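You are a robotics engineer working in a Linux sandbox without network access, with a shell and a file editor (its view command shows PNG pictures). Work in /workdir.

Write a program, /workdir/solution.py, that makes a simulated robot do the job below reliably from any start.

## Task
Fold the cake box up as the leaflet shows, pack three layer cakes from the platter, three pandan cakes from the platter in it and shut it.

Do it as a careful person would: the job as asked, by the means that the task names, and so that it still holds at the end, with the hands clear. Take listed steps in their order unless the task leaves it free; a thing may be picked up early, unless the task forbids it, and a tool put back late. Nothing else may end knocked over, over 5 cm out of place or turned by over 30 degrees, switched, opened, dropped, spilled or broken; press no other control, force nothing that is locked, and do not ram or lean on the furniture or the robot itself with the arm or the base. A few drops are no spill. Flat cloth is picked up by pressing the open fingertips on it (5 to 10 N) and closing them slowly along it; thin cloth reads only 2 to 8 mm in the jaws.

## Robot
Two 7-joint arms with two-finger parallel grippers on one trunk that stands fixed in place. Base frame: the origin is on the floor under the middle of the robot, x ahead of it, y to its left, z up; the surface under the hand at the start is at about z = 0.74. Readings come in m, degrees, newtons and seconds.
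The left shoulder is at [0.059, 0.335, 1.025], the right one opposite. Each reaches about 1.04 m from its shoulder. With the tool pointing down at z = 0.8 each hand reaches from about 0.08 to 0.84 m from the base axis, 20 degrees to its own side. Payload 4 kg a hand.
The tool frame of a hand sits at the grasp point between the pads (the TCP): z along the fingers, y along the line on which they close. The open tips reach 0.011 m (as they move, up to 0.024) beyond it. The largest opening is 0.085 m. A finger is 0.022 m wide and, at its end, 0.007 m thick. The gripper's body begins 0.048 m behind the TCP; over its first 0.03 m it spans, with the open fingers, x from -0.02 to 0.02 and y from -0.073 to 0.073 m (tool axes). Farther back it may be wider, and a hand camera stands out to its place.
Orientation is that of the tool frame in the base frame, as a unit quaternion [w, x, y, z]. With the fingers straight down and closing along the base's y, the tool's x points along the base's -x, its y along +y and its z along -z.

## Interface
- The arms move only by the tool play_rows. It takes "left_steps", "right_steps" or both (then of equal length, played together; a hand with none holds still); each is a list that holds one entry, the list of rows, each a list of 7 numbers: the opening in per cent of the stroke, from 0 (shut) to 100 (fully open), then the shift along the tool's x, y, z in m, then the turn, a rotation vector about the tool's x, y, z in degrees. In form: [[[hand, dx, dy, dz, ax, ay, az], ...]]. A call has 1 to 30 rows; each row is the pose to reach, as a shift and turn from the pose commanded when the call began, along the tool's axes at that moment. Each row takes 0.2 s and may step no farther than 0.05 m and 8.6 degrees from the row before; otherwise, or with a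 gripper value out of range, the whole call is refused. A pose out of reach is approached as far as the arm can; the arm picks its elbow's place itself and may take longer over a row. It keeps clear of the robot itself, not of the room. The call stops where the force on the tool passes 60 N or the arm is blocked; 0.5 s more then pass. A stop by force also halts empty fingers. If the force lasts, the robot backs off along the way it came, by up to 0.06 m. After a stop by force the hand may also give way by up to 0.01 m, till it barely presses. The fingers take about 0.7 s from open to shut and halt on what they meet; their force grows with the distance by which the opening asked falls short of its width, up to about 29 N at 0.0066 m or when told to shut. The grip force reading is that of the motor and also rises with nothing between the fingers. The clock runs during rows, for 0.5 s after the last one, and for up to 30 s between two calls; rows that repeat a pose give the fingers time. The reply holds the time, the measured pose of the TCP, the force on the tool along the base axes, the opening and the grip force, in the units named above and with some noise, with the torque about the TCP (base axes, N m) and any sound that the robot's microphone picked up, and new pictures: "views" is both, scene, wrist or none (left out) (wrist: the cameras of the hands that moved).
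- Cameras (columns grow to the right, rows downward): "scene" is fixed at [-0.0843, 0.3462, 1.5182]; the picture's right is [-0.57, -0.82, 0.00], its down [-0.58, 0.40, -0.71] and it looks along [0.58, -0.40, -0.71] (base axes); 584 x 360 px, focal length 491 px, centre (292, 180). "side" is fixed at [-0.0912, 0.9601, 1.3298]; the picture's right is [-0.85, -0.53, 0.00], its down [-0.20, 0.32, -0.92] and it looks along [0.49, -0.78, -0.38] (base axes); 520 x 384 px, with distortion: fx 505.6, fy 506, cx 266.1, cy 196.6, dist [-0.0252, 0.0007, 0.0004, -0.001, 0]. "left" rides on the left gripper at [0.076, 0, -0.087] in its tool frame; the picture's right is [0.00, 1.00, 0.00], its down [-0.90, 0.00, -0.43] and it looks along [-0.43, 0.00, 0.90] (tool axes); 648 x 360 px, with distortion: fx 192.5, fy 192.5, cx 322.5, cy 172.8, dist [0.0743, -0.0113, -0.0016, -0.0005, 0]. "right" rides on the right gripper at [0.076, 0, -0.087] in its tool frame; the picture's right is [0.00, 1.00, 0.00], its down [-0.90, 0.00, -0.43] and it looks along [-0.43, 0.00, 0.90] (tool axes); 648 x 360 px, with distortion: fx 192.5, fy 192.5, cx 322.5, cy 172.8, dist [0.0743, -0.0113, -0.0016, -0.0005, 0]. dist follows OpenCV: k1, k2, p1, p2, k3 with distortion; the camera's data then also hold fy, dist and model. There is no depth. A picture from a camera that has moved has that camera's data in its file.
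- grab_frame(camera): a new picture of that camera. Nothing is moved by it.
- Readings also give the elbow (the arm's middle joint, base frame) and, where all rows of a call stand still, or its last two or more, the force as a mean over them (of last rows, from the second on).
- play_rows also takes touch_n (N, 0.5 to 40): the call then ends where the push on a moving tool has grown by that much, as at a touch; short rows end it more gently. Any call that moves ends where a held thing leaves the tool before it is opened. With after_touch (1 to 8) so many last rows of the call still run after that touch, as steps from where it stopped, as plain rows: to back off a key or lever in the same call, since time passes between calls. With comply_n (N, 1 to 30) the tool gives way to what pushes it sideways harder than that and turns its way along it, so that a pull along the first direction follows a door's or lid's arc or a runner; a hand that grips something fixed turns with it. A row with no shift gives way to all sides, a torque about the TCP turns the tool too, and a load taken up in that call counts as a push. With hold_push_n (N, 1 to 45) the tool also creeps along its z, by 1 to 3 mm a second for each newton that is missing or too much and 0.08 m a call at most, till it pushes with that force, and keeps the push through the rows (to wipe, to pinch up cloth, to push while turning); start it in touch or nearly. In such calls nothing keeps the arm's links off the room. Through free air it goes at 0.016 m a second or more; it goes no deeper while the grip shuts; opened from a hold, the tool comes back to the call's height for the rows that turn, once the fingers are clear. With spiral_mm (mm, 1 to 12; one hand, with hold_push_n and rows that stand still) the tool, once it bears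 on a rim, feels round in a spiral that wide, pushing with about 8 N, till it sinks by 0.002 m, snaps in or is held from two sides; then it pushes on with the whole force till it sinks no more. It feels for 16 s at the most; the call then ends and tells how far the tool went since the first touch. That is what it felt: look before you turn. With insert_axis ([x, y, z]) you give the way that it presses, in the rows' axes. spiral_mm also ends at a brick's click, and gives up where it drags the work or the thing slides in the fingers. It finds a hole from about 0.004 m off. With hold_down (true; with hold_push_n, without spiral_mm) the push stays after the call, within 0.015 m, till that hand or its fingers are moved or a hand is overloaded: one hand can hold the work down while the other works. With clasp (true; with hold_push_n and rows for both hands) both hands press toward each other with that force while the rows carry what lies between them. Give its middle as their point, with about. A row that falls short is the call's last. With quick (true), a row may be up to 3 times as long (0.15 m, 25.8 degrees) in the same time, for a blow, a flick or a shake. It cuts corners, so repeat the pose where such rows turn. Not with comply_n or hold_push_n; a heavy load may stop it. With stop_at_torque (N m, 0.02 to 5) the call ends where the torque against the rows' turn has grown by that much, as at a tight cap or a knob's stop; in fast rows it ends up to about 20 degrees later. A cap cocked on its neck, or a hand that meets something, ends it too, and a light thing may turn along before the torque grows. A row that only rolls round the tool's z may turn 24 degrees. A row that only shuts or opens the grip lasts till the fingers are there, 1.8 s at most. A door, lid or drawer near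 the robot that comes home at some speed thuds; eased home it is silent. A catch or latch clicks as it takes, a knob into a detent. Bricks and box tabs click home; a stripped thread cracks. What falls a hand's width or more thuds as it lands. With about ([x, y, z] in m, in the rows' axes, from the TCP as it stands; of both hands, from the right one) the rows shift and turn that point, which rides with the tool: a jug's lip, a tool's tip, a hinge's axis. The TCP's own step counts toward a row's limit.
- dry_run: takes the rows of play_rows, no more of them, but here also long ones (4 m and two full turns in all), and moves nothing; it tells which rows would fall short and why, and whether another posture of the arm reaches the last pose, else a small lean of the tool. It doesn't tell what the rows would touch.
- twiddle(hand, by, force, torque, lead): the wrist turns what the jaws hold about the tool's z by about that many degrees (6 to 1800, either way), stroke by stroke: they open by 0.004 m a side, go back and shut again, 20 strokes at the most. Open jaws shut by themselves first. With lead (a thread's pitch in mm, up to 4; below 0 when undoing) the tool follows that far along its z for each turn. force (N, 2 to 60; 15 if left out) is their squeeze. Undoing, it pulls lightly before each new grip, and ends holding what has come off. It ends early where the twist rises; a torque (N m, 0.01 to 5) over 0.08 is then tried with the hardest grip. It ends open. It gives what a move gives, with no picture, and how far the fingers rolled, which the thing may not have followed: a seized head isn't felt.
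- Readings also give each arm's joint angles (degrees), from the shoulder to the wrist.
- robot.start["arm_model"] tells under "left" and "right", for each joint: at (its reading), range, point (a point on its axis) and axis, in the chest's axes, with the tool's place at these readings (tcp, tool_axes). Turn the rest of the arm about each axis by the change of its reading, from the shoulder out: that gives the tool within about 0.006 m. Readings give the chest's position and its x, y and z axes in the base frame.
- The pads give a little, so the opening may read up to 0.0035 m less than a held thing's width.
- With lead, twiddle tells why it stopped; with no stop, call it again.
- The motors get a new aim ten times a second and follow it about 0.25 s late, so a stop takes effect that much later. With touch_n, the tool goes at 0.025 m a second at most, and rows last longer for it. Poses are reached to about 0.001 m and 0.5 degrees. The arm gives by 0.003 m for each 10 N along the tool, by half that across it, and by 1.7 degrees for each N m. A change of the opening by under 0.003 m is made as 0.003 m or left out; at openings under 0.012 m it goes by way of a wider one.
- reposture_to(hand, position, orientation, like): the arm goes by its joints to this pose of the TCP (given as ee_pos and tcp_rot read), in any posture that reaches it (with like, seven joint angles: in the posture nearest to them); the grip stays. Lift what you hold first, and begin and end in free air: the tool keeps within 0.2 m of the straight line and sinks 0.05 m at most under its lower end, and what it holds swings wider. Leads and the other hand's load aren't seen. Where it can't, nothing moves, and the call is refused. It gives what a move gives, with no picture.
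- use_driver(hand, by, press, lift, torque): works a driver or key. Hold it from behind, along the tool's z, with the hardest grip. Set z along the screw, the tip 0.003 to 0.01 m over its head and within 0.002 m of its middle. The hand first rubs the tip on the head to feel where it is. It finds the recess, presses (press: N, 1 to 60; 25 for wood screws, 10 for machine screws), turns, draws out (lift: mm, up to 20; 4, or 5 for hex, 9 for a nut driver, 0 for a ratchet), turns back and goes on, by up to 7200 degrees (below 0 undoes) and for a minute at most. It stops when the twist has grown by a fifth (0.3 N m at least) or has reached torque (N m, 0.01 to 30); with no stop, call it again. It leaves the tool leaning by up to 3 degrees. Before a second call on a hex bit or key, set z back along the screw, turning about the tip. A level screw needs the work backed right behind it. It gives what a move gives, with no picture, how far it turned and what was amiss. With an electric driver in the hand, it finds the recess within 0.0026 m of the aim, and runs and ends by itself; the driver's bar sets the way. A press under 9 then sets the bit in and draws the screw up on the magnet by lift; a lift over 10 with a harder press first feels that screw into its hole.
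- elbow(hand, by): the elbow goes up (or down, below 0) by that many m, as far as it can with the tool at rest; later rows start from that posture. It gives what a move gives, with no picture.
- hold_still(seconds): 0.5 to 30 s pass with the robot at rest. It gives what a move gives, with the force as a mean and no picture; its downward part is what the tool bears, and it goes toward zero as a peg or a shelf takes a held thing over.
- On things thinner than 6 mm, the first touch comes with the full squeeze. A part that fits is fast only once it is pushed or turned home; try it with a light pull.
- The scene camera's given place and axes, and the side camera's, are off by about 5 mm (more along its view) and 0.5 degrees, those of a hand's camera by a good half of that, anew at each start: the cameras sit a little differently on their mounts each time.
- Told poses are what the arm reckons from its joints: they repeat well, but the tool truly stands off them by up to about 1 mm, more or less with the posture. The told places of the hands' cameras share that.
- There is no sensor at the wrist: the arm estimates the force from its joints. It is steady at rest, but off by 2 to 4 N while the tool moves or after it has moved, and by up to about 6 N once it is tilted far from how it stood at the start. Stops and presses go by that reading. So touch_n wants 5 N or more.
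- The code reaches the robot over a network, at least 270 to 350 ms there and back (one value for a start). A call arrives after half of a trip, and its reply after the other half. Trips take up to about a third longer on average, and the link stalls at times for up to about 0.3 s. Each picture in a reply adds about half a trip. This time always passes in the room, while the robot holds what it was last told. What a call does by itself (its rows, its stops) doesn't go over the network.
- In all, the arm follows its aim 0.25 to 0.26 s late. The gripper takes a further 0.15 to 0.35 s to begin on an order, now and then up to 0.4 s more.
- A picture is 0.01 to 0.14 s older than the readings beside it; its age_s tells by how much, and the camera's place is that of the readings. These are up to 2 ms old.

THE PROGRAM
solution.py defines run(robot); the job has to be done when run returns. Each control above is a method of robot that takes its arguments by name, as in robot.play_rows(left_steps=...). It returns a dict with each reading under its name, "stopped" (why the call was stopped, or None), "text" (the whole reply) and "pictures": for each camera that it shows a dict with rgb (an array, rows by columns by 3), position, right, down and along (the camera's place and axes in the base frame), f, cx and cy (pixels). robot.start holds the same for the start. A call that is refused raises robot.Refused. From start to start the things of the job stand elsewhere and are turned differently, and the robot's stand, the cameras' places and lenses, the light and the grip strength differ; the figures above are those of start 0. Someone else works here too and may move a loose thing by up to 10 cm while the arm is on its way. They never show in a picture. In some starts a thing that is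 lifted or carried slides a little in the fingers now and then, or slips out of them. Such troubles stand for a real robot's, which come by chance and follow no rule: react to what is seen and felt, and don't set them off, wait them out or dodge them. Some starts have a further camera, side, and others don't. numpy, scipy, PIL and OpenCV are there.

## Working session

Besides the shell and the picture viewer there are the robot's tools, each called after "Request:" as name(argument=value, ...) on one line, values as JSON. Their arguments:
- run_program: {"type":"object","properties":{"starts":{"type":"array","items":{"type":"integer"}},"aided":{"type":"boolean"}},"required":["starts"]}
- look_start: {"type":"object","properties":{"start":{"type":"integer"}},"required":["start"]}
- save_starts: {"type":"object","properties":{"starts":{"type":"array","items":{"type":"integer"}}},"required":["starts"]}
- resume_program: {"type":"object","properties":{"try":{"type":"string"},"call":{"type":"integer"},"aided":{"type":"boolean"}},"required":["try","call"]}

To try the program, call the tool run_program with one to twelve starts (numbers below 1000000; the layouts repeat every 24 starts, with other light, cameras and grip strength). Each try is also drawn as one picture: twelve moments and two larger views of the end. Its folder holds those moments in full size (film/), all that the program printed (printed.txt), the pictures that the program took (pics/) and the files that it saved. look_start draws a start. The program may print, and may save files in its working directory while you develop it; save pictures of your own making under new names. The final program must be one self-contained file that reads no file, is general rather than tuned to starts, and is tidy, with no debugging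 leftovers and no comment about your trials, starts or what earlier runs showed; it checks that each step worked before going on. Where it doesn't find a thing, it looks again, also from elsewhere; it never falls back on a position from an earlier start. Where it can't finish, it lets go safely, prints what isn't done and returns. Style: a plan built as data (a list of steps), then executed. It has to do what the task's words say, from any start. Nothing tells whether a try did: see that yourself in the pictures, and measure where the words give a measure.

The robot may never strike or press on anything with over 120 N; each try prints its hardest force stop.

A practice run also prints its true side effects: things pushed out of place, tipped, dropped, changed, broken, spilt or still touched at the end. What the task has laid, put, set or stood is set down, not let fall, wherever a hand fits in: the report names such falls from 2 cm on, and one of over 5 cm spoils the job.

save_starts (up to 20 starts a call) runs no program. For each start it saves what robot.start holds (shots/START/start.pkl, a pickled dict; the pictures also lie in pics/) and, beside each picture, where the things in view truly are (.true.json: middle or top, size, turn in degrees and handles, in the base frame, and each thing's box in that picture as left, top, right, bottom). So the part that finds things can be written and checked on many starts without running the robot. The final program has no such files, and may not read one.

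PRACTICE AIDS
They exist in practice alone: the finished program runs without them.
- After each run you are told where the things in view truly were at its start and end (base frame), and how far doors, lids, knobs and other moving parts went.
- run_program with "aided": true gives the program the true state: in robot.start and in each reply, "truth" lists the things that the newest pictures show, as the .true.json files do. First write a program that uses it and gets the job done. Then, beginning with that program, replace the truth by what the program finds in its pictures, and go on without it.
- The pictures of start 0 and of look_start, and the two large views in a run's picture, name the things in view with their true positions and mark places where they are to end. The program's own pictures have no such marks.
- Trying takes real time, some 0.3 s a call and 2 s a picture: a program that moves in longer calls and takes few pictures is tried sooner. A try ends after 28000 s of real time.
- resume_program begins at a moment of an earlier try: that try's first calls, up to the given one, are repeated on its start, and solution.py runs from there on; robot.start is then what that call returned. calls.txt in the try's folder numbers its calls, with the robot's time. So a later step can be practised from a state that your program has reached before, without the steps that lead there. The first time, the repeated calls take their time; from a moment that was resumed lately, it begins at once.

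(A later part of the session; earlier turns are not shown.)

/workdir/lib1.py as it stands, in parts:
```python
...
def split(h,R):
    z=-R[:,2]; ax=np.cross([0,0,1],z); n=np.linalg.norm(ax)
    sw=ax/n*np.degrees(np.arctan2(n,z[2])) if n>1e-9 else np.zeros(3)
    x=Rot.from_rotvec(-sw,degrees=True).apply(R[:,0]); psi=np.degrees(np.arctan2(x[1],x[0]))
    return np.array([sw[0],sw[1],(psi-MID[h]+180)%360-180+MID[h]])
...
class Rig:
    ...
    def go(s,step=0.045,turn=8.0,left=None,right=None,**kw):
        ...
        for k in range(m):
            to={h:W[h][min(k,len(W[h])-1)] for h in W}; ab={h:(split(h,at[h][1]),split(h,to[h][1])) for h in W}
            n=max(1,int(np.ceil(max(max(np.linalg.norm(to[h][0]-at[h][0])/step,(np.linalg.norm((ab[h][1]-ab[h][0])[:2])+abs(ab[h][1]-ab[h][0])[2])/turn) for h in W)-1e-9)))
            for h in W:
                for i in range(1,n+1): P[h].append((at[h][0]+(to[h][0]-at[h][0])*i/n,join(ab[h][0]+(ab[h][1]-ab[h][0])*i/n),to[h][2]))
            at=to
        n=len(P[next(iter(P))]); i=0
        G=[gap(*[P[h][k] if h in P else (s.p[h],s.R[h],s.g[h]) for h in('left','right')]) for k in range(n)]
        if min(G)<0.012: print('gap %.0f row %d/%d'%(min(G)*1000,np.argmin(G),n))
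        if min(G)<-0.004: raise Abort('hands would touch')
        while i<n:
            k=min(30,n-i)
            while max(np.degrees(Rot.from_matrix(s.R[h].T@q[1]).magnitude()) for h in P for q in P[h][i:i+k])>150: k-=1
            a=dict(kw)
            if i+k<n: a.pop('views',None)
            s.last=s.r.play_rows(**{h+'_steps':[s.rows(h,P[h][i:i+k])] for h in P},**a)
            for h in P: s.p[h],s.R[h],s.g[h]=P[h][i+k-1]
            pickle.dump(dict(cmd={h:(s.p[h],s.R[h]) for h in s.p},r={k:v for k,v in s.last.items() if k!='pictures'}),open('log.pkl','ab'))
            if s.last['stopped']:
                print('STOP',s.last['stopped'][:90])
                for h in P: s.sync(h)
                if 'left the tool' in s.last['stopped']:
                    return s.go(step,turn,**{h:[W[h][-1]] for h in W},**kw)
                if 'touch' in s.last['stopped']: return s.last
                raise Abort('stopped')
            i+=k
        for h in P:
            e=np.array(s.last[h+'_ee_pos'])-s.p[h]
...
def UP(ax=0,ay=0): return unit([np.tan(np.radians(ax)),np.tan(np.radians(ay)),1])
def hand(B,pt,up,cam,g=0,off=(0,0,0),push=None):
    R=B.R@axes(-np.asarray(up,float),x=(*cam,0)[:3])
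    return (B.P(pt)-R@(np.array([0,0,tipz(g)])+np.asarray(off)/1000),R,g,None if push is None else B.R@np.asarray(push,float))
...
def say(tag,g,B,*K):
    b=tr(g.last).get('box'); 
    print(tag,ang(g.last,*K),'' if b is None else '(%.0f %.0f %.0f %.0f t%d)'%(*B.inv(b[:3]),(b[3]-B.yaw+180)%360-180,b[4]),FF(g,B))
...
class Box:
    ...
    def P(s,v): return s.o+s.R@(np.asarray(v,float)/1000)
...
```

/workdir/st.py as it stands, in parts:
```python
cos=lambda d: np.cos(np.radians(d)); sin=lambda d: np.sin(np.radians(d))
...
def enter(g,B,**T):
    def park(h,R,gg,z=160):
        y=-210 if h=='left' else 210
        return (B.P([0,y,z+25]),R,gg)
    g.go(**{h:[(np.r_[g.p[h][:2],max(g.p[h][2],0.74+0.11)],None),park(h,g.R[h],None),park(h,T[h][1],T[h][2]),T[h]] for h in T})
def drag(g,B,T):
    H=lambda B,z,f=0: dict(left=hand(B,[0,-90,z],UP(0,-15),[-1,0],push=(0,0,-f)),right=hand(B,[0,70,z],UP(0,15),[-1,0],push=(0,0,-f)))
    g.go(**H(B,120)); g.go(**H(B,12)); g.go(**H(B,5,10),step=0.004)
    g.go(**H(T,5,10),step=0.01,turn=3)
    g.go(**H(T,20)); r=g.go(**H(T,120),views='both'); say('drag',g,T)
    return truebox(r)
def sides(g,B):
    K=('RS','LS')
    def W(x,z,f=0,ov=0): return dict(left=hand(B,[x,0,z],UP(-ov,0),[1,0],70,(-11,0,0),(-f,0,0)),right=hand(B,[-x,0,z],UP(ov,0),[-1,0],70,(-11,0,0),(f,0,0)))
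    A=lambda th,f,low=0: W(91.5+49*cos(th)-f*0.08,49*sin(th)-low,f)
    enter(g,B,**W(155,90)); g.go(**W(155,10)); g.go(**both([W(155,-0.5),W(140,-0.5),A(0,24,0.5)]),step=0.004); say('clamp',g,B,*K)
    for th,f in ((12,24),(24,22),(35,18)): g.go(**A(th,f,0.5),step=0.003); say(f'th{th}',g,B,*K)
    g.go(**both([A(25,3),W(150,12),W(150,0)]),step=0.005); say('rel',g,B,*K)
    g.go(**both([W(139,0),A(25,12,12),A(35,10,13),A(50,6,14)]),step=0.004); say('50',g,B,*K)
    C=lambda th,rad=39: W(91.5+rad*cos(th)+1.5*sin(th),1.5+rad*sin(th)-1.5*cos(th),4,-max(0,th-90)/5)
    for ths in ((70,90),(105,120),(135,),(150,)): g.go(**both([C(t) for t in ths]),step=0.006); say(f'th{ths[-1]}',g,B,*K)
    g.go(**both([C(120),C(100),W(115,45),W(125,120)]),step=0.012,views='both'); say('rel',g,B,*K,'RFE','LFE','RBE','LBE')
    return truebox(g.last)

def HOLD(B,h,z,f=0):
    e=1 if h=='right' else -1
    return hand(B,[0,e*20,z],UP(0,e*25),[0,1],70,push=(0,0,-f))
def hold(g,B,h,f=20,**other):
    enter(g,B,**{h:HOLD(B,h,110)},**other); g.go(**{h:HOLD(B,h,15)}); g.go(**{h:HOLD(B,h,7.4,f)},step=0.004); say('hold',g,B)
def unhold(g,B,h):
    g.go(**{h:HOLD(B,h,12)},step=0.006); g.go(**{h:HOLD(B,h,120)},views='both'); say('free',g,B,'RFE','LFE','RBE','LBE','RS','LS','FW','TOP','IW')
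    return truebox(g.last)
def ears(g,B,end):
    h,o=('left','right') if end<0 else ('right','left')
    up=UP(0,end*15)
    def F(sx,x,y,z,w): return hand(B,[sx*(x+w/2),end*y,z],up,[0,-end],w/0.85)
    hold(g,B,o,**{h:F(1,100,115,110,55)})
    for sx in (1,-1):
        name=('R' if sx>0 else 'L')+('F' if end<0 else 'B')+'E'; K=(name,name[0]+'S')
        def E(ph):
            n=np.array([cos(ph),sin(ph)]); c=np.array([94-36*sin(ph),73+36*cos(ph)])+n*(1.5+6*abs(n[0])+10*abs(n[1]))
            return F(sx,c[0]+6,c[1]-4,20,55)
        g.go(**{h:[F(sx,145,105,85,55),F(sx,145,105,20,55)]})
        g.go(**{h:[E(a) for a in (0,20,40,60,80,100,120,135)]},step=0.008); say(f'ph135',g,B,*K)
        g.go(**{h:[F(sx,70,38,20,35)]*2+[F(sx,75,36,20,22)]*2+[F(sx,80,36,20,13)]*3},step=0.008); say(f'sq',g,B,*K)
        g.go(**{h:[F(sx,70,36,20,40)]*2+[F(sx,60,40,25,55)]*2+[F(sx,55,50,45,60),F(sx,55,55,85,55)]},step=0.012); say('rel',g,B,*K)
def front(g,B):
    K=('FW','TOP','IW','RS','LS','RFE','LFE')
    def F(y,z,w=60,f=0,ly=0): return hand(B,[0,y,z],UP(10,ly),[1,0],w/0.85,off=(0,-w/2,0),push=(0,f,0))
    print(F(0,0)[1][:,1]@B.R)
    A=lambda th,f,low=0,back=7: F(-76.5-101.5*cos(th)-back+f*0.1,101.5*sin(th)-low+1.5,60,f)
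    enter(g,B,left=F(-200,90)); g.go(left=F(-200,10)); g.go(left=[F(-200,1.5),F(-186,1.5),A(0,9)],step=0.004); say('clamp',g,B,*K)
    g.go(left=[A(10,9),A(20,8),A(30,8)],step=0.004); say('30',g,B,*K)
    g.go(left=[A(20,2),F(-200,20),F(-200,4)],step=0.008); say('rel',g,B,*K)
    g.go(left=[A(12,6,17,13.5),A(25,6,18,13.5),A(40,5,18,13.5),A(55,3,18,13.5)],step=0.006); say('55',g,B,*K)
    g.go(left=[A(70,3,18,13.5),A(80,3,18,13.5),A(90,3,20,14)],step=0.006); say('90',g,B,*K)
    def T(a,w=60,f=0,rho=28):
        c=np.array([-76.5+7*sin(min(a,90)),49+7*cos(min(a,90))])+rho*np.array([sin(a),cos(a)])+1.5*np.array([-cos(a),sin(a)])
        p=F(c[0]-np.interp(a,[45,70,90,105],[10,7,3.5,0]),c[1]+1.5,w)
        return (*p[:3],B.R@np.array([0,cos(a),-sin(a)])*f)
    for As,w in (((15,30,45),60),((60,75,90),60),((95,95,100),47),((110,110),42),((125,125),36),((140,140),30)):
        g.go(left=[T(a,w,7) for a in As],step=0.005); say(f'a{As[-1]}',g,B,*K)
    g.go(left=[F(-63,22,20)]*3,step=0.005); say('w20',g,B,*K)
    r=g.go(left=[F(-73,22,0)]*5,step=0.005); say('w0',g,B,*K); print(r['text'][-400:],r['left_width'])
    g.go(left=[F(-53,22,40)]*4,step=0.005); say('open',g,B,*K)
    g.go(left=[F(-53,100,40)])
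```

```bash
cd /workdir; python3 - <<'EOF'
s=open('st.py').read()
s=s.replace("101.5*sin(th)-low+1.5,60,f)","101.5*sin(th)-low+0.2,0,f)")
s=s.replace("enter(g,B,left=F(-200,90)); g.go(left=F(-200,10)); g.go(left=[F(-200,1.5),F(-186,1.5),A(0,9)]","enter(g,B,left=F(-197,90,0)); g.go(left=F(-197,10,0)); g.go(left=[F(-197,0.2,0),F(-186,0.2,0),A(0,9)]")
s=s.replace("F(-200,20),F(-200,4)]","F(-200,20,0),F(-200,4,0)]")
s=s.replace("UP(10,ly),[1,0]","UP(10,-ly),[1,0]")
s=s.replace("g.go(left=[A(70,3,18,13.5),A(80,3,18,13.5),A(90,3,20,14)],step=0.006); say('90',g,B,*K)","g.go(left=[A(70,3,18,13.5),A(80,3,18,13.5)]+[F(-106,80,60)]*4+[F(-92,80,60,3)],step=0.006,views='both'); say('90',g,B,*K)")
s=s.replace("c[1]+1.5,w)","c[1]+1.5,w,0,np.interp(a,[30,70,110,140],[0,8,8,4]))")
s=s.replace("print(r['text'][-400:],r['left_width'])","print([l for l in r['text'].split('\\n') if 'sound' in l or 'click' in l],r['left_width'])")
s=s.replace("    print(F(0,0)[1][:,1]@B.R)\n","").replace("[0,e*20,z]","[0,e*23,z]")
open('st.py','w').write(s)
EOF
grep -n "" runs/027_start0/calls.txt | sed -n 30,50p | cut -c1-150
cat > e1.py <<'EOF'
def main(robot):
    g=Rig(robot)
    B=drag(g,Box(0.507,-0.184,-158.7),Box(0.435,-0.16,177))
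    B=sides(g,B)
    ears(g,B,1); B=unhold(g,B,'left')
    ears(g,B,-1); B=unhold(g,B,'right'); print('calls',len(open('log.pkl','rb').read().split(b'left_ee_pos'))//2)
    hold(g,B,'right')
    front(g,B); B=unhold(g,B,'right')
EOF
cat lib1.py st.py e1.py > solution.py
```

```text
30:30 80.6 s play_rows
31:31 86.0 s play_rows
32:32 88.8 s play_rows
33:33 91.6 s play_rows
34:34 93.3 s play_rows
35:35 94.3 s play_rows
36:36 96.5 s play_rows
37:37 102.6 s play_rows
38:38 106.2 s play_rows
39:39 107.7 s play_rows
40:40 110.2 s play_rows
41:41 111.8 s play_rows
42:42 116.4 s play_rows
43:43 119.6 s play_rows
44:44 122.6 s play_rows
45:45 125.0 s play_rows
46:46 129.6 s play_rows
47:47 132.5 s play_rows
48:48 135.3 s play_rows
49:49 140.5 s play_rows
50:50 141.7 s play_rows
```

Request:
run_program(starts=[0], aided=true)

```text
start 0: the program ran to its end; ended at 194 s after 74 calls; force stops 0; side effects: none; picture: runs/028_start0/film.png
truly, at the start (base frame, m): cake box middle [0.507, -0.184, 0.741], turned -159.0 degrees; layer cake middle [0.502, 0.212, 0.755], turned -82.0 degrees; cake box inside top [0.507, -0.185, 0.743], turned -159.0 degrees; layer cake middle [0.363, 0.197, 0.755], turned -80.0 degrees; layer cake middle [0.433, 0.204, 0.755], turned -89.0 degrees; pandan cake middle [0.37, 0.127, 0.755], turned -84.0 degrees; pandan cake middle [0.51, 0.142, 0.755], turned 16.0 degrees; pandan cake middle [0.44, 0.135, 0.755], turned -34.0 degrees; platter middle [0.436, 0.171, 0.746], turned -84.0 degrees; cake box front wall middle [0.47, -0.089, 0.741], turned to -0.0 degrees (shut 90.0, open 0.0); cake box right front ear middle [0.362, -0.13, 0.741], turned to -0.0 degrees (shut 90.0, open 0.0); cake box wall top middle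 [0.46, -0.064, 0.741], turned to -0.0 degrees (shut 90.0, open 0.0); cake box right side middle [0.399, -0.226, 0.741], turned to 0.0 degrees (shut 90.0, open 0.0); cake box inner wall middle [0.45, -0.038, 0.741], turned to 0.0 degrees (shut 90.0, open 0.0); cake box left front ear middle [0.578, -0.046, 0.741], turned to -0.0 degrees (shut 90.0, open 0.0); cake box back wall middle [0.544, -0.278, 0.741], turned to -0.0 degrees (shut 90.0, open 0.0)
truly, at the end (base frame, m): cake box middle [0.471, -0.164, 0.742], turned -174.0 degrees; layer cake middle [0.502, 0.212, 0.755], turned -82.0 degrees; cake box inside top [0.471, -0.166, 0.743], turned -174.0 degrees; layer cake middle [0.363, 0.197, 0.755], turned -80.0 degrees; layer cake middle [0.433, 0.204, 0.755], turned -89.0 degrees; pandan cake middle [0.37, 0.127, 0.755], turned -84.0 degrees; pandan cake middle [0.51, 0.142, 0.755], turned 16.0 degrees; pandan cake middle [0.44, 0.135, 0.755], turned -34.0 degrees; cake box right front ear middle [0.384, -0.101, 0.778], turned to 91.4 degrees (shut 90.0, open 0.0); cake box left front ear middle [0.537, -0.085, 0.776], turned to 92.9 degrees (shut 90.0, open 0.0); cake box front wall middle [0.46, -0.064, 0.742], turned to 0.7 degrees (shut 90.0, open 0.0); cake box wall top middle [0.457, -0.036, 0.742], turned to -0.5 degrees (shut 90.0, open 0.0); cake box right back ear middle [0.398, -0.244, 0.777], turned to 92.9 degrees (shut 90.0, open 0.0); cake box left back ear middle [0.554, -0.229, 0.775], turned to 90.9 degrees (shut 90.0, open 0.0); cake box inner wall middle [0.454, -0.009, 0.742], turned to -0.3 degrees (shut 90.0, open 0.0); cake box back wall middle [0.482, -0.265, 0.742], turned to -0.0 degrees (shut 90.0, open 0.0)
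truly, parts that move: cake box front wall turns from 90 (shut) to 0 (open) degrees: -0 at the start, -0 to 0.8 on the way, 0.7 at the end; cake box right front ear turns from 90 (shut) to 0 (open) degrees: -0 at the start, -1 to 169 on the way, 91.4 at the end; cake box wall top turns from 90 (shut) to 0 (open) degrees: -0 at the start, -0.5 to 0.1 on the way, -0.5 at the end; cake box right side turns from 90 (shut) to 0 (open) degrees: 0 at the start, 0 to 135.2 on the way, 58.3 at the end; cake box inner wall turns from 90 (shut) to 0 (open) degrees: 0 at the start, -0.3 to 0 on the way, -0.3 at the end; cake box left front ear turns from 90 (shut) to 0 (open) degrees: -0 at the start, -10 to 168.3 on the way, 92.9 at the end; cake box back wall turns from 90 (shut) to 0 (open) degrees: -0 at the start, -0.9 to -0 on the way, -0 at the end; cake box right back ear turns from 90 (shut) to 0 (open) degrees: 0 at the start, -1 to 172 on the way, 92.9 at the end
 (left hand): the held thing left the tool; the commanded pose is now the 
free RFE=None LFE=-1.6 RBE=93.0 LBE=90.9 RS=61.8 LS=66.3 FW=0.0 TOP=0.0 IW=None (0 0 2 0 t0) l[0,-1,-1] r[1,-1,0]
hold  (0 0 1 0 t0) l[-3,-2,0] r[2,0,21]
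ph135 RFE=136.0 RS=70.1 (0 0 1 0 t0) l[-2,-1,0] r[1,0,21]
sq RFE=169.0 RS=89.6 (0 0 1 0 t0) l[0,0,-1] r[1,0,21]
rel RFE=91.5 RS=58.3 (0 0 1 0 t0) l[0,1,-2] r[1,0,21]
ph135 LFE=138.0 LS=76.6 (0 0 1 0 t0) l[-1,-2,-1] r[1,0,21]
sq LFE=168.3 LS=89.4 (0 0 1 0 t0) l[-3,0,-2] r[1,0,21]
rel LFE=93.0 LS=66.5 (0 0 1 0 t0) l[0,0,-1] r[1,0,21]
STOP stopped in row 3 (right hand): the held thing left the tool; the commanded pose is now the
free RFE=None LFE=92.9 RBE=93.0 LBE=90.9 RS=58.3 LS=66.5 FW=0.0 TOP=0.0 IW=None (0 0 2 0 t0) l[0,0,-1] r[1,0,0]
calls 51
hold  (0 0 1 0 t0) l[-1,1,-1] r[2,-1,18]
clamp FW=0.0 TOP=0.0 IW=-0.0 RS=58.3 LS=66.5 RFE=None LFE=None (0 0 1 0 t0) l[-2,-12,,4] r[1,0,18]
30 FW=0.8 TOP=-0.5 IW=-0.3 RS=58.3 LS=66.5 RFE=None LFE=None (-1 2 1 0 t0) l[-2,0,-1] r[1,1,18]
rel FW=0.8 TOP=-0.5 IW=-0.3 RS=58.3 LS=66.5 RFE=None LFE=None (-1 2 1 0 t0) l[-2,-1,1] r[1,1,18]
55 FW=0.8 TOP=-0.5 IW=-0.3 RS=58.3 LS=66.5 RFE=None LFE=None (-1 2 1 0 t0) l[-1,-2,-1] r[1,1,17]
90 FW=0.8 TOP=-0.5 IW=-0.3 RS=58.3 LS=66.5 RFE=None LFE=None (-1 2 1 0 t0) l[-1,-1,-1] r[1,1,18]
a45 FW=0.8 TOP=-0.5 IW=None RS=58.3 LS=None RFE=91.5 LFE=92.9 (-1 2 1 0 t0) l[-2,0,0] r[1,1,18]
a90 FW=0.7 TOP=-0.5 IW=-0.3 RS=None LS=None RFE=91.5 LFE=92.9 (-1 2 1 0 t0) l[-1,-1,1] r[1,1,18]
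a100 FW=0.7 TOP=-0.5 IW=-0.3 RS=None LS=None RFE=91.5 LFE=92.9 (-1 2 1 0 t0) l[0,-1,1] r[1,1,17]
gap 12 row 0/2
a110 FW=0.7 TOP=-0.5 IW=-0.3 RS=None LS=None RFE=91.5 LFE=92.9 (-1 2 1 0 t0) l[-1,1,2] r[1,1,18]
gap 9 row 0/2
a125 FW=0.7 TOP=-0.5 IW=-0.3 RS=None LS=None RFE=91.5 LFE=92.9 (-1 2 1 0 t0) l[-2,2,1] r[1,1,18]
gap 9 row 0/2
a140 FW=0.7 TOP=-0.5 IW=-0.3 RS=None LS=None RFE=91.5 LFE=92.9 (-1 2 1 0 t0) l[-1,1,-2] r[1,1,18]
gap 8 row 0/3
w20 FW=0.7 TOP=-0.5 IW=-0.3 RS=None LS=None RFE=91.5 LFE=92.9 (-1 2 1 0 t0) l[-2,-1,-1] r[1,1,18]
gap 10 row 0/5
w0 FW=0.7 TOP=-0.5 IW=-0.3 RS=None LS=None RFE=91.5 LFE=92.9 (-1 2 1 0 t0) l[-2,-1,-1] r[1,1,17]
[] 0.0
gap 7 row 0/4
open FW=0.7 TOP=-0.5 IW=-0.3 RS=None LS=None RFE=91.4 LFE=92.9 (-1 2 1 0 t0) l[-2,0,-1] r[1,1,17]
STOP stopped in row 3 (right hand): the held thing left the tool; the commanded pose is now the
gap 10 row 1/3
free RFE=91.4 LFE=92.9 RBE=92.9 LBE=90.9 RS=None LS=None FW=0.7 TOP=-0.5 IW=-0.3 (-1 1 2 0 t0) l[-2,1,1] r[1,1,0]
```

```bash
cd /workdir; python3 - <<'EOF'
s=open('st.py').read()
a=s.index("    enter(g,B,left=F(-197,90,0))"); b=s.index("    g.go(left=[A(12,6,17,13.5)")
s=s[:a]+'''    P=lambda y,z,f=0: hand(B,[0,y,z],UP(),[0,1],45,(11,0,0),(0,f,0))
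    Q=lambda th,f: P(-76.5-101.5*cos(th)+f*0.08,101.5*sin(th)-0.5,f)
    Hd=lambda f: (*HOLD(B,'right',7.4)[:3],B.R@np.array([0,-f,-35]))
    enter(g,B,left=P(-190,90)); g.go(left=P(-190,10),right=Hd(0),step=0.02); g.go(left=[P(-190,-0.5),P(-179,-0.5),Q(0,17)],right=[Hd(0),Hd(0),Hd(11)],step=0.004,views='both'); say('clamp',g,B,*K)
    for ths in ((8,),(16,),(26,),(36,)): g.go(left=[Q(t,17-max(0,t-16)*0.3) for t in ths],step=0.004); say(f'{ths[-1]}',g,B,*K)
    g.go(left=[Q(28,2),P(-190,30),P(-195,50)],right=[Hd(0)],step=0.008); say('rel',g,B,*K)
    enter(g,B,left=F(-200,90,0)); g.go(left=F(-200,7,0))
'''+s[b:]
s=s.replace("g.go(**{h:[F(sx,70,36,20,40)]*2+[F(sx,60,40,25,55)]*2+[F(sx,55,50,45,60),F(sx,55,55,85,55)]},step=0.012)","g.go(**{h:[F(sx,72,36,20,24)]*2+[F(sx,60,36,20,36)]*2+[F(sx,44,36,20,50)]*3+[F(sx,44,40,45,50),F(sx,50,50,85,55)]},step=0.012)")
s=s.replace("((70,90),(105,120),(135,),(150,))","((70,90),(105,120),(135,150),(162,))")
s=s.replace("B.R@np.array([0,cos(a),-sin(a)])*f)\n    for As","B.R@np.array([0,cos(a),-sin(a)])*f)\n    for As")
open('st.py','w').write(s)
s=open('lib1.py').read()
s=s.replace("if min(G)<0.012:","if min(G)<0.003:").replace("print('STOP',s.last['stopped'][:90])","'left the tool' in s.last['stopped'] or print('STOP',s.last['stopped'][:120])")
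open('lib1.py','w').write(s)
EOF
cat lib1.py st.py e1.py > solution.py
```

```text
(no output)
```

Request:
run_program(starts=[0], aided=true)

```text
start 0: the program ran to its end; ended at 205 s after 79 calls; force stops 0; side effects: none; picture: runs/029_start0/film.png
truly, at the start (base frame, m): cake box middle [0.507, -0.184, 0.741], turned -159.0 degrees; layer cake middle [0.502, 0.212, 0.755], turned -82.0 degrees; cake box inside top [0.507, -0.185, 0.743], turned -159.0 degrees; layer cake middle [0.363, 0.197, 0.755], turned -80.0 degrees; layer cake middle [0.433, 0.204, 0.755], turned -89.0 degrees; pandan cake middle [0.37, 0.127, 0.755], turned -84.0 degrees; pandan cake middle [0.51, 0.142, 0.755], turned 16.0 degrees; pandan cake middle [0.44, 0.135, 0.755], turned -34.0 degrees; platter middle [0.436, 0.171, 0.746], turned -84.0 degrees; cake box front wall middle [0.47, -0.089, 0.741], turned to -0.0 degrees (shut 90.0, open 0.0); cake box right front ear middle [0.362, -0.13, 0.741], turned to -0.0 degrees (shut 90.0, open 0.0); cake box wall top middle [0.46, -0.064, 0.741], turned to -0.0 degrees (shut 90.0, open 0.0); cake box right side middle [0.399, -0.226, 0.741], turned to 0.0 degrees (shut 90.0, open 0.0); cake box inner wall middle [0.45, -0.038, 0.741], turned to 0.0 degrees (shut 90.0, open 0.0); cake box left front ear middle [0.578, -0.046, 0.741], turned to -0.0 degrees (shut 90.0, open 0.0); cake box back wall middle [0.544, -0.278, 0.741], turned to -0.0 degrees (shut 90.0, open 0.0)
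truly, at the end (base frame, m): cake box middle [0.46, -0.162, 0.742], turned -175.0 degrees; layer cake middle [0.502, 0.212, 0.755], turned -82.0 degrees; cake box inside top [0.46, -0.164, 0.743], turned -175.0 degrees; layer cake middle [0.363, 0.197, 0.755], turned -80.0 degrees; layer cake middle [0.433, 0.204, 0.755], turned -89.0 degrees; pandan cake middle [0.37, 0.127, 0.755], turned -84.0 degrees; pandan cake middle [0.51, 0.142, 0.755], turned 16.0 degrees; pandan cake middle [0.44, 0.135, 0.755], turned -34.0 degrees; cake box right front ear middle [0.385, -0.096, 0.772], turned to 90.7 degrees (shut 90.0, open 0.0); cake box left front ear middle [0.519, -0.084, 0.77], turned to 90.8 degrees (shut 90.0, open 0.0); cake box front wall middle [0.451, -0.061, 0.742], turned to 0.0 degrees (shut 90.0, open 0.0); cake box right back ear middle [0.396, -0.241, 0.772], turned to 91.3 degrees (shut 90.0, open 0.0); cake box wall top middle [0.448, -0.034, 0.742], turned to 2.6 degrees (shut 90.0, open 0.0); cake box left back ear middle [0.533, -0.229, 0.77], turned to 91.0 degrees (shut 90.0, open 0.0); cake box inner wall middle [0.446, -0.007, 0.747], turned to 9.6 degrees (shut 90.0, open 0.0); cake box left side middle [0.554, -0.154, 0.766], turned to 81.6 degrees (shut 90.0, open 0.0)
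truly, parts that move: cake box front wall turns from 90 (shut) to 0 (open) degrees: -0 at the start, -0 to 0.9 on the way, 0 at the end; cake box right front ear turns from 90 (shut) to 0 (open) degrees: -0 at the start, -8.7 to 168.4 on the way, 90.7 at the end; cake box wall top turns from 90 (shut) to 0 (open) degrees: -0 at the start, -0 to 17 on the way, 2.6 at the end; cake box right side turns from 90 (shut) to 0 (open) degrees: 0 at the start, 0 to 141.4 on the way, 76.8 at the end; cake box inner wall turns from 90 (shut) to 0 (open) degrees: 0 at the start, 0 to 20.6 on the way, 9.6 at the end; cake box left front ear turns from 90 (shut) to 0 (open) degrees: -0 at the start, -21.4 to 168.3 on the way, 90.8 at the end; cake box back wall turns from 90 (shut) to 0 (open) degrees: -0 at the start, -0.9 to 0.3 on the way, 0 at the end; cake box right back ear turns from 90 (shut) to 0 (open) degrees: 0 at the start, -8.9 to 170.5 on the way, 91.3 at the end
.3 (-0 -1 1 -1 t0) l[-3,-2,19] r[0,0,-1]
free RFE=-0.5 LFE=-8.7 RBE=91.4 LBE=91.1 RS=76.6 LS=81.3 FW=0.6 TOP=None IW=None (-0 -1 2 -1 t0) l[0,0,-1] r[1,0,-1]
hold  (0 0 1 0 t0) l[-1,-1,-1] r[3,2,22]
ph135 RFE=136.5 RS=75.7 (0 0 1 0 t0) l[-1,-1,0] r[0,1,18]
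sq RFE=168.4 RS=89.3 (0 0 1 0 t0) l[-2,-1,0] r[0,1,18]
rel RFE=90.9 RS=76.9 (-1 0 1 -1 t0) l[-2,-1,-2] r[-1,0,18]
ph135 LFE=138.2 LS=82.0 (-1 0 1 -1 t0) l[0,-2,-1] r[-1,0,18]
sq LFE=168.3 LS=91.5 (-1 0 1 -1 t0) l[-1,1,-1] r[-1,0,18]
rel LFE=90.8 LS=81.6 (1 -1 1 0 t0) l[-1,1,-1] r[-1,0,19]
free RFE=None LFE=90.8 RBE=91.3 LBE=91.0 RS=76.8 LS=81.6 FW=0.1 TOP=-0.0 IW=None (1 -1 2 0 t0) l[-1,1,-2] r[0,0,-1]
calls 51
hold  (-1 0 1 0 t0) l[-1,0,-2] r[0,-1,19]
clamp FW=0.0 TOP=-0.0 IW=-0.0 RS=76.8 LS=81.6 RFE=None LFE=None (-1 0 1 0 t0) l[0,-22,,2] r[0,10,34]
8 FW=-0.0 TOP=8.1 IW=8.1 RS=76.8 LS=81.6 RFE=None LFE=None (-1 0 1 0 t0) l[-1,-22,,1] r[0,10,34]
16 FW=-0.0 TOP=17.0 IW=20.6 RS=76.8 LS=81.6 RFE=None LFE=None (-1 0 1 0 t0) l[-2,-17,,3] r[0,10,34]
26 FW=0.2 TOP=2.0 IW=9.0 RS=76.8 LS=81.6 RFE=None LFE=None (-1 0 1 0 t0) l[-2,-1,-4] r[0,10,34]
36 FW=0.2 TOP=2.0 IW=9.0 RS=76.8 LS=81.6 RFE=None LFE=None (-1 0 1 0 t0) l[-2,-2,-1] r[0,10,34]
rel FW=None TOP=2.0 IW=9.0 RS=76.8 LS=81.6 RFE=90.7 LFE=None (-1 0 1 0 t0) l[-1,-2,-1] r[0,0,34]
55 FW=-0.0 TOP=2.6 IW=9.6 RS=76.8 LS=81.6 RFE=None LFE=None (-1 0 1 0 t0) l[-1,-1,-1] r[-1,-1,34]
90 FW=-0.0 TOP=2.6 IW=9.6 RS=76.8 LS=81.6 RFE=None LFE=None (-1 0 1 0 t0) l[-2,0,-1] r[-1,-1,34]
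a45 FW=-0.0 TOP=2.6 IW=None RS=76.8 LS=None RFE=90.7 LFE=90.8 (-1 0 1 0 t0) l[-2,0,0] r[-1,-1,34]
a90 FW=-0.0 TOP=2.6 IW=9.6 RS=None LS=None RFE=90.7 LFE=90.8 (-1 0 1 0 t0) l[-2,1,1] r[-1,-1,34]
a100 FW=-0.0 TOP=2.6 IW=None RS=76.8 LS=None RFE=90.7 LFE=90.8 (-1 0 1 0 t0) l[-3,1,1] r[-1,-1,34]
a110 FW=-0.0 TOP=2.6 IW=9.6 RS=None LS=None RFE=90.7 LFE=90.8 (-1 0 1 0 t0) l[-2,0,1] r[-1,-1,34]
a125 FW=-0.0 TOP=2.6 IW=9.6 RS=None LS=None RFE=90.7 LFE=90.8 (-1 0 1 0 t0) l[-1,-1,0] r[-1,-1,34]
a140 FW=-0.0 TOP=2.6 IW=9.6 RS=None LS=None RFE=90.7 LFE=90.8 (-1 0 1 0 t0) l[-1,1,-1] r[-1,-1,34]
w20 FW=-0.0 TOP=2.6 IW=9.6 RS=None LS=None RFE=90.7 LFE=90.8 (-1 0 1 0 t0) l[-1,0,0] r[-1,-1,34]
w0 FW=-0.0 TOP=2.6 IW=9.6 RS=None LS=None RFE=90.7 LFE=90.8 (-1 0 1 0 t0) l[-1,-1,-1] r[-1,-1,34]
[] 0.0
open FW=-0.0 TOP=2.6 IW=9.6 RS=None LS=None RFE=90.7 LFE=90.8 (-1 0 1 0 t0) l[-1,-1,0] r[-1,-1,34]
free RFE=90.7 LFE=90.8 RBE=91.3 LBE=91.0 RS=None LS=81.6 FW=0.0 TOP=2.6 IW=9.6 (-1 0 2 0 t0) l[-1,-1,0] r[1,0,0]
```

```bash
cd /workdir; ls; cat lib1.py
```

```text
e1.py
e_sq.py
fit.py
geo.py
kin.py
lib0.py
lib1.py
pics
rect.py
runs
shots
solution.py
st.py
start0
v
import numpy as np, cv2, json, pickle, time
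from scipy.spatial.transform import Rotation as Rot, Slerp
np.set_printoptions(precision=4,suppress=True,linewidth=200)

def quat_R(q): return Rot.from_quat([q[1],q[2],q[3],q[0]]).as_matrix()
def R_quat(R):
    q=Rot.from_matrix(R).as_quat(); return [float(q[3]),float(q[0]),float(q[1]),float(q[2])]
def unit(v): v=np.asarray(v,float); return v/np.linalg.norm(v)
def axes(z,x=None,y=None):
    z=unit(z)
    if x is not None:
        x=np.asarray(x,float); x=unit(x-z*(x@z)); y=np.cross(z,x)
    else:
        y=np.asarray(y,float); y=unit(y-z*(y@z)); x=np.cross(y,z)
    return np.stack([x,y,z],1)
def rot(axis,deg): return Rot.from_rotvec(unit(axis)*np.radians(deg)).as_matrix()

class Abort(Exception): pass
DOWN=np.diag([1.,-1,-1]); MID={'left':-90,'right':60}
def split(h,R):
    z=-R[:,2]; ax=np.cross([0,0,1],z); n=np.linalg.norm(ax)
    sw=ax/n*np.degrees(np.arctan2(n,z[2])) if n>1e-9 else np.zeros(3)
    x=Rot.from_rotvec(-sw,degrees=True).apply(R[:,0]); psi=np.degrees(np.arctan2(x[1],x[0]))
    return np.array([sw[0],sw[1],(psi-MID[h]+180)%360-180+MID[h]])
def join(a): return Rot.from_rotvec([a[0],a[1],0],degrees=True).as_matrix()@rot([0,0,1],a[2])@DOWN
MODEL={'left': {'at': [-5.81, 19.54, -24.33, 84.35, 8.13, 77.94, 160.97], 'range': [[-175.0, 175.0], [-126.0, 126.0], [-175.0, 175.0], [2.0, 145.0], [-175.0, 175.0], [-117.0, 117.0], [-175.0, 175.0]], 'point': [[0.06, 0.33, -0.1284], [0.0595, 0.3353, 0.0], [0.1288, 0.3488, 0.1983], [0.197, 0.3499, 0.3974], [0.3878, 0.2776, 0.3544], [0.4856, 0.2437, 0.3321], [0.4853, 0.2437, 0.1646]], 'axis': [[0.0, 0.0, -1.0], [-0.1012, 0.9949, 0.0], [0.3328, 0.0339, 0.9424], [0.2941, 0.9458, -0.1378], [0.9244, -0.3181, -0.2106], [0.3255, 0.9455, 0.0004], [-0.0014, 0.001, -1.0]], 'slides': [False, False, False, False, False, False, False],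 'tcp': [0.4851, 0.2438, 0.0226], 'tool_axes': [[-1.0, -0.0006, 0.0014], [-0.0006, 1.0, 0.001], [-0.0014, 0.001, -1.0]]}, 'right': {'at': [-1.26, 19.53, -39.86, 81.61, 12.49, 83.22, 141.71], 'range': [[-175.0, 175.0], [-126.0, 126.0], [-175.0, 175.0], [2.0, 145.0], [-175.0, 175.0], [-117.0, 117.0], [-175.0, 175.0]], 'point': [[0.06, -0.33, -0.1284], [0.0599, -0.3354, 0.0], [0.1301, -0.3433, 0.1983], [0.1966, -0.3399, 0.3979], [0.3551, -0.2063, 0.375], [0.4374, -0.1408, 0.3627], [0.4376, -0.1405, 0.1953]], 'axis': [[0.0, 0.0, 1.0], [0.022, 0.9998, 0.0], [-0.3342, 0.0074, -0.9425], [-0.587, 0.7807, 0.2143], [-0.7783, -0.6171, 0.1163], [-0.6213, 0.7836, -0.0005], [-0.0017, -0.0006, 1.0]], 'slides': [False, False, False, False, False, False, False], 'tcp': [0.4378, -0.1404, 0.0532], 'tool_axes': [[-1.0, -0.0021, -0.0017], [-0.0021, 1.0, 0.0006], [0.0017, 0.0006, -1.0]]}}
STIFF=np.array([940.]*4+[350.]*3)
class Kin:
    def __init__(s,start,h):
        m=start.get('arm_model',MODEL)[h]; o=np.array([0,0,1.025])
        s.at=np.array(m['at'],float); s.pt=o+np.array(m['point']); s.ax=np.array(m['axis']); s.tcp=o+np.array(m['tcp'])
    def jac(s,q):
        R=np.eye(3); t=np.zeros(3); P=[];W=[]
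        for a,p,d in zip(s.ax,s.pt,np.radians(np.asarray(q)-s.at)):
            P.append(R@p+t); W.append(R@a)
            Q=Rot.from_rotvec(a*d).as_matrix(); t=t+R@(p-Q@p); R=R@Q
        return np.vstack([np.cross(W,R@s.tcp+t-np.array(P)).T,np.array(W).T])
def balls(p,R,g):
    w=g*0.425; t=tipz(g)*1000
    S=[(0,k*(w+5),t-d,11) for k in(1,-1) for d in(9,27)]+[(0,k*(w+18),t-48,17) for k in(1,-1)]+[(0,k*(50+w*0.2),-62,17) for k in(1,-1)]
    S+=[(0,0,-85,38),(0,0,-125,42),(0,0,-170,47),(0,0,-220,47),(0,0,-270,50),(0,0,-310,60),(-46,0,-88,24),(78,0,-95,27)]
    S=np.array(S)/1000; return p+S[:,:3]@R.T,S[:,3]
def gap(a,b):
    A,ra=balls(*a); Bq,rb=balls(*b); return (np.linalg.norm(A[:,None]-Bq[None],axis=2)-ra[:,None]-rb[None]).min()
class Rig:
    def __init__(s,robot):
        s.r=robot; s.last=robot.start; s.p={}; s.R={}; s.g={}; s.K={}
        for h in('left','right'):
            s.K[h]=Kin(robot.start,h)
            s.sync(h); s.g[h]=float(np.clip(s.last[h+'_width']/0.085*100,0,100))
    def sync(s,h):
        s.p[h]=np.array(s.last[h+'_ee_pos'],float); s.R[h]=quat_R(s.last[h+'_tcp_rot'])
    def command(s,h,w):
        p=s.p[h] if w[0] is None else np.asarray(w[0],float); R=s.R[h] if w[1] is None else w[1]
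        g=s.g[h] if len(w)<3 or w[2] is None else w[2]
        if len(w)>3 and w[3] is not None:
            J=s.K[h].jac(s.last[h+'_joint angles']); f=np.asarray(w[3],float)
            d=J@(J.T@np.r_[f,np.cross(R[:,2]*0.02,f)]/STIFF)
            p=p+d[:3]+R[:,2]*(R[:,2]@f)*0.0003; R=Rot.from_rotvec(d[3:]).as_matrix()@R
        return p,R,g
    def rows(s,h,poses):
        return [[float(g)]+[float(v) for v in s.R[h].T@(p-s.p[h])]+[float(v) for v in np.degrees(Rot.from_matrix(s.R[h].T@R).as_rotvec())] for p,R,g in poses]
    def go(s,step=0.045,turn=8.0,left=None,right=None,**kw):
        W={h:[s.command(h,w) for w in (way if isinstance(way,list) else [way])] for h,way in(('left',left),('right',right)) if way is not None}
        m=max(len(v) for v in W.values()); P={h:[] for h in W}; at={h:(s.p[h],s.R[h],s.g[h]) for h in W}
        for k in range(m):
            to={h:W[h][min(k,len(W[h])-1)] for h in W}; ab={h:(split(h,at[h][1]),split(h,to[h][1])) for h in W}
            n=max(1,int(np.ceil(max(max(np.linalg.norm(to[h][0]-at[h][0])/step,(np.linalg.norm((ab[h][1]-ab[h][0])[:2])+abs(ab[h][1]-ab[h][0])[2])/turn) for h in W)-1e-9)))
            for h in W:
                for i in range(1,n+1): P[h].append((at[h][0]+(to[h][0]-at[h][0])*i/n,join(ab[h][0]+(ab[h][1]-ab[h][0])*i/n),to[h][2]))
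            at=to
        n=len(P[next(iter(P))]); i=0
        G=[gap(*[P[h][k] if h in P else (s.p[h],s.R[h],s.g[h]) for h in('left','right')]) for k in range(n)]
        if min(G)<0.003: print('gap %.0f row %d/%d'%(min(G)*1000,np.argmin(G),n))
        if min(G)<-0.004: raise Abort('hands would touch')
        while i<n:
            k=min(30,n-i)
            while max(np.degrees(Rot.from_matrix(s.R[h].T@q[1]).magnitude()) for h in P for q in P[h][i:i+k])>150: k-=1
            a=dict(kw)
            if i+k<n: a.pop('views',None)
            s.last=s.r.play_rows(**{h+'_steps':[s.rows(h,P[h][i:i+k])] for h in P},**a)
            for h in P: s.p[h],s.R[h],s.g[h]=P[h][i+k-1]
            pickle.dump(dict(cmd={h:(s.p[h],s.R[h]) for h in s.p},r={k:v for k,v in s.last.items() if k!='pictures'}),open('log.pkl','ab'))
            if s.last['stopped']:
                'left the tool' in s.last['stopped'] or print('STOP',s.last['stopped'][:120])
                for h in P: s.sync(h)
                if 'left the tool' in s.last['stopped']:
                    return s.go(step,turn,**{h:[W[h][-1]] for h in W},**kw)
                if 'touch' in s.last['stopped']: return s.last
                raise Abort('stopped')
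            i+=k
        for h in P:
            e=np.array(s.last[h+'_ee_pos'])-s.p[h]
            ea=np.degrees(Rot.from_matrix(s.R[h].T@quat_R(s.last[h+'_tcp_rot'])).magnitude())
            if np.linalg.norm(e)>0.035 or ea>6: raise Abort(f"OFF {h} {e} {ea} {s.last[h+'_joint angles']}")
        return s.last
    def snap(s,cam,name):
        r=s.r.grab_frame(camera=cam); p=r['pictures'][cam]
        cv2.imwrite(name+'.png',p['rgb'][:,:,::-1]); pickle.dump(p,open(name+'.pkl','wb'))
        return r
def UP(ax=0,ay=0): return unit([np.tan(np.radians(ax)),np.tan(np.radians(ay)),1])
def hand(B,pt,up,cam,g=0,off=(0,0,0),push=None):
    R=B.R@axes(-np.asarray(up,float),x=(*cam,0)[:3])
    return (B.P(pt)-R@(np.array([0,0,tipz(g)])+np.asarray(off)/1000),R,g,None if push is None else B.R@np.asarray(push,float))
def FF(g,B):
    return ' '.join(h[0]+str(np.round(np.array(g.last[h+'_wrist_force'])@B.R).astype(int)).replace(' ',',').replace(',,',',').replace('[,','[') for h in('left','right'))
def say(tag,g,B,*K):
    b=tr(g.last).get('box'); 
    print(tag,ang(g.last,*K),'' if b is None else '(%.0f %.0f %.0f %.0f t%d)'%(*B.inv(b[:3]),(b[3]-B.yaw+180)%360-180,b[4]),FF(g,B))
CAMP=np.array([0.076,0,-0.087]); CAMA=np.array([-0.432,0,0.902])
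def cam_pose(pos,look,up):
    """tool pose that puts the camera at pos looking along look, picture up along up"""
    a=unit(look); d=-np.asarray(up,float); d=unit(d-a*(d@a)); r=np.cross(d,a)
    C=np.stack([r,d,a],1)
    Ct=np.stack([[0,1,0],[-0.902,0,-0.432],CAMA],1)
    R=C@Ct.T; u,_,v=np.linalg.svd(R); R=u@v
    return np.asarray(pos)-R@CAMP,R

def tipz(g):
    y=g/100*0.0425-0.0049
    return 0.011+np.sqrt(0.05715**2-y*y)-0.0430-0.0006*(1-g/100)
class Box:
    def __init__(s,x,y,yaw,z=0.74):
        s.o=np.array([x,y,z]); s.R=rot([0,0,1],yaw); s.yaw=yaw
    def P(s,v): return s.o+s.R@(np.asarray(v,float)/1000)
    def inv(s,p): return (np.asarray(p)-s.o)@s.R*1000
    def pose(s,tip,z,cam,g=0,off=(0,0,0)):
        R=s.R@axes(z,x=cam)
        return (s.P(tip)-R@(np.array([0,0,tipz(g)])+np.asarray(off)/1000),R,g)
def lean(dirxy,deg):
    """tool z for a hand whose body leans toward dirxy"""
    d=unit([dirxy[0],dirxy[1],0]); a=np.radians(deg)
    return -d*np.sin(a)+np.array([0,0,-np.cos(a)])
SHORT={'front wall':'FW','right front ear':'RFE','left front ear':'LFE','wall top':'TOP','right side':'RS','left side':'LS','inner wall':'IW','back wall':'BW','left back ear':'LBE','right back ear':'RBE','lid':'LID','left lid wing':'LW','right lid wing':'RW','lid flap':'FL'}
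def tr(r):
    o={}
    for t in r.get('truth') or []:
        n=t['name']
        if n=='cake box': o['box']=(*t['centre'],t['yaw'],t['tilt'])
        elif 'now' in t: o[SHORT[n[9:]]]=round(t['now'])
    return o
def show(tag,r):
    print(tag,'t%.0f'%r['clock'] if 'clock' in r else '',' '.join(f'{k}={v}' for k,v in sorted(tr(r).items())),*(['FL',np.round(r['left_wrist_force']).astype(int),'FR',np.round(r['right_wrist_force']).astype(int)] if 'left_wrist_force' in r else []))
def truebox(r):
    T={t['name']:t for t in r['truth']}; b=T['cake box']
    return Box(b['centre'][0],b['centre'][1],b['yaw'])
def brief(tag,r,*keys):
    t=tr(r); T={SHORT[x['name'][9:]]:x['now'] for x in r.get('truth') or [] if 'now' in x}
    print(tag,' '.join(f'{k}={T.get(k)}' for k in keys),t.get('box'),*(['FL',np.round(r['left_wrist_force']).astype(int),'FR',np.round(r['right_wrist_force']).astype(int)] if 'left_wrist_force' in r else []))
def run(robot):
    try: main(robot)
    except Abort as e: print('ABORT',e)
def dev(g,B):
    r=g.last; o=[]
    for h in('left','right'):
        e=(np.array(r[h+'_ee_pos'])-g.p[h])@B.R*1000; F=np.array(r[h+'_wrist_force'])@B.R
        o.append('%5.1f %4.1f F%3.0f %3.0f'%(e[0],e[2],F[0],F[2]))
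    return ' | '.join(o)
def ang(r,*K):
    T={SHORT[x['name'][9:]]:x['now'] for x in r.get('truth') or [] if 'now' in x}
    return ' '.join(f'{k}={T.get(k)}' for k in K)
```

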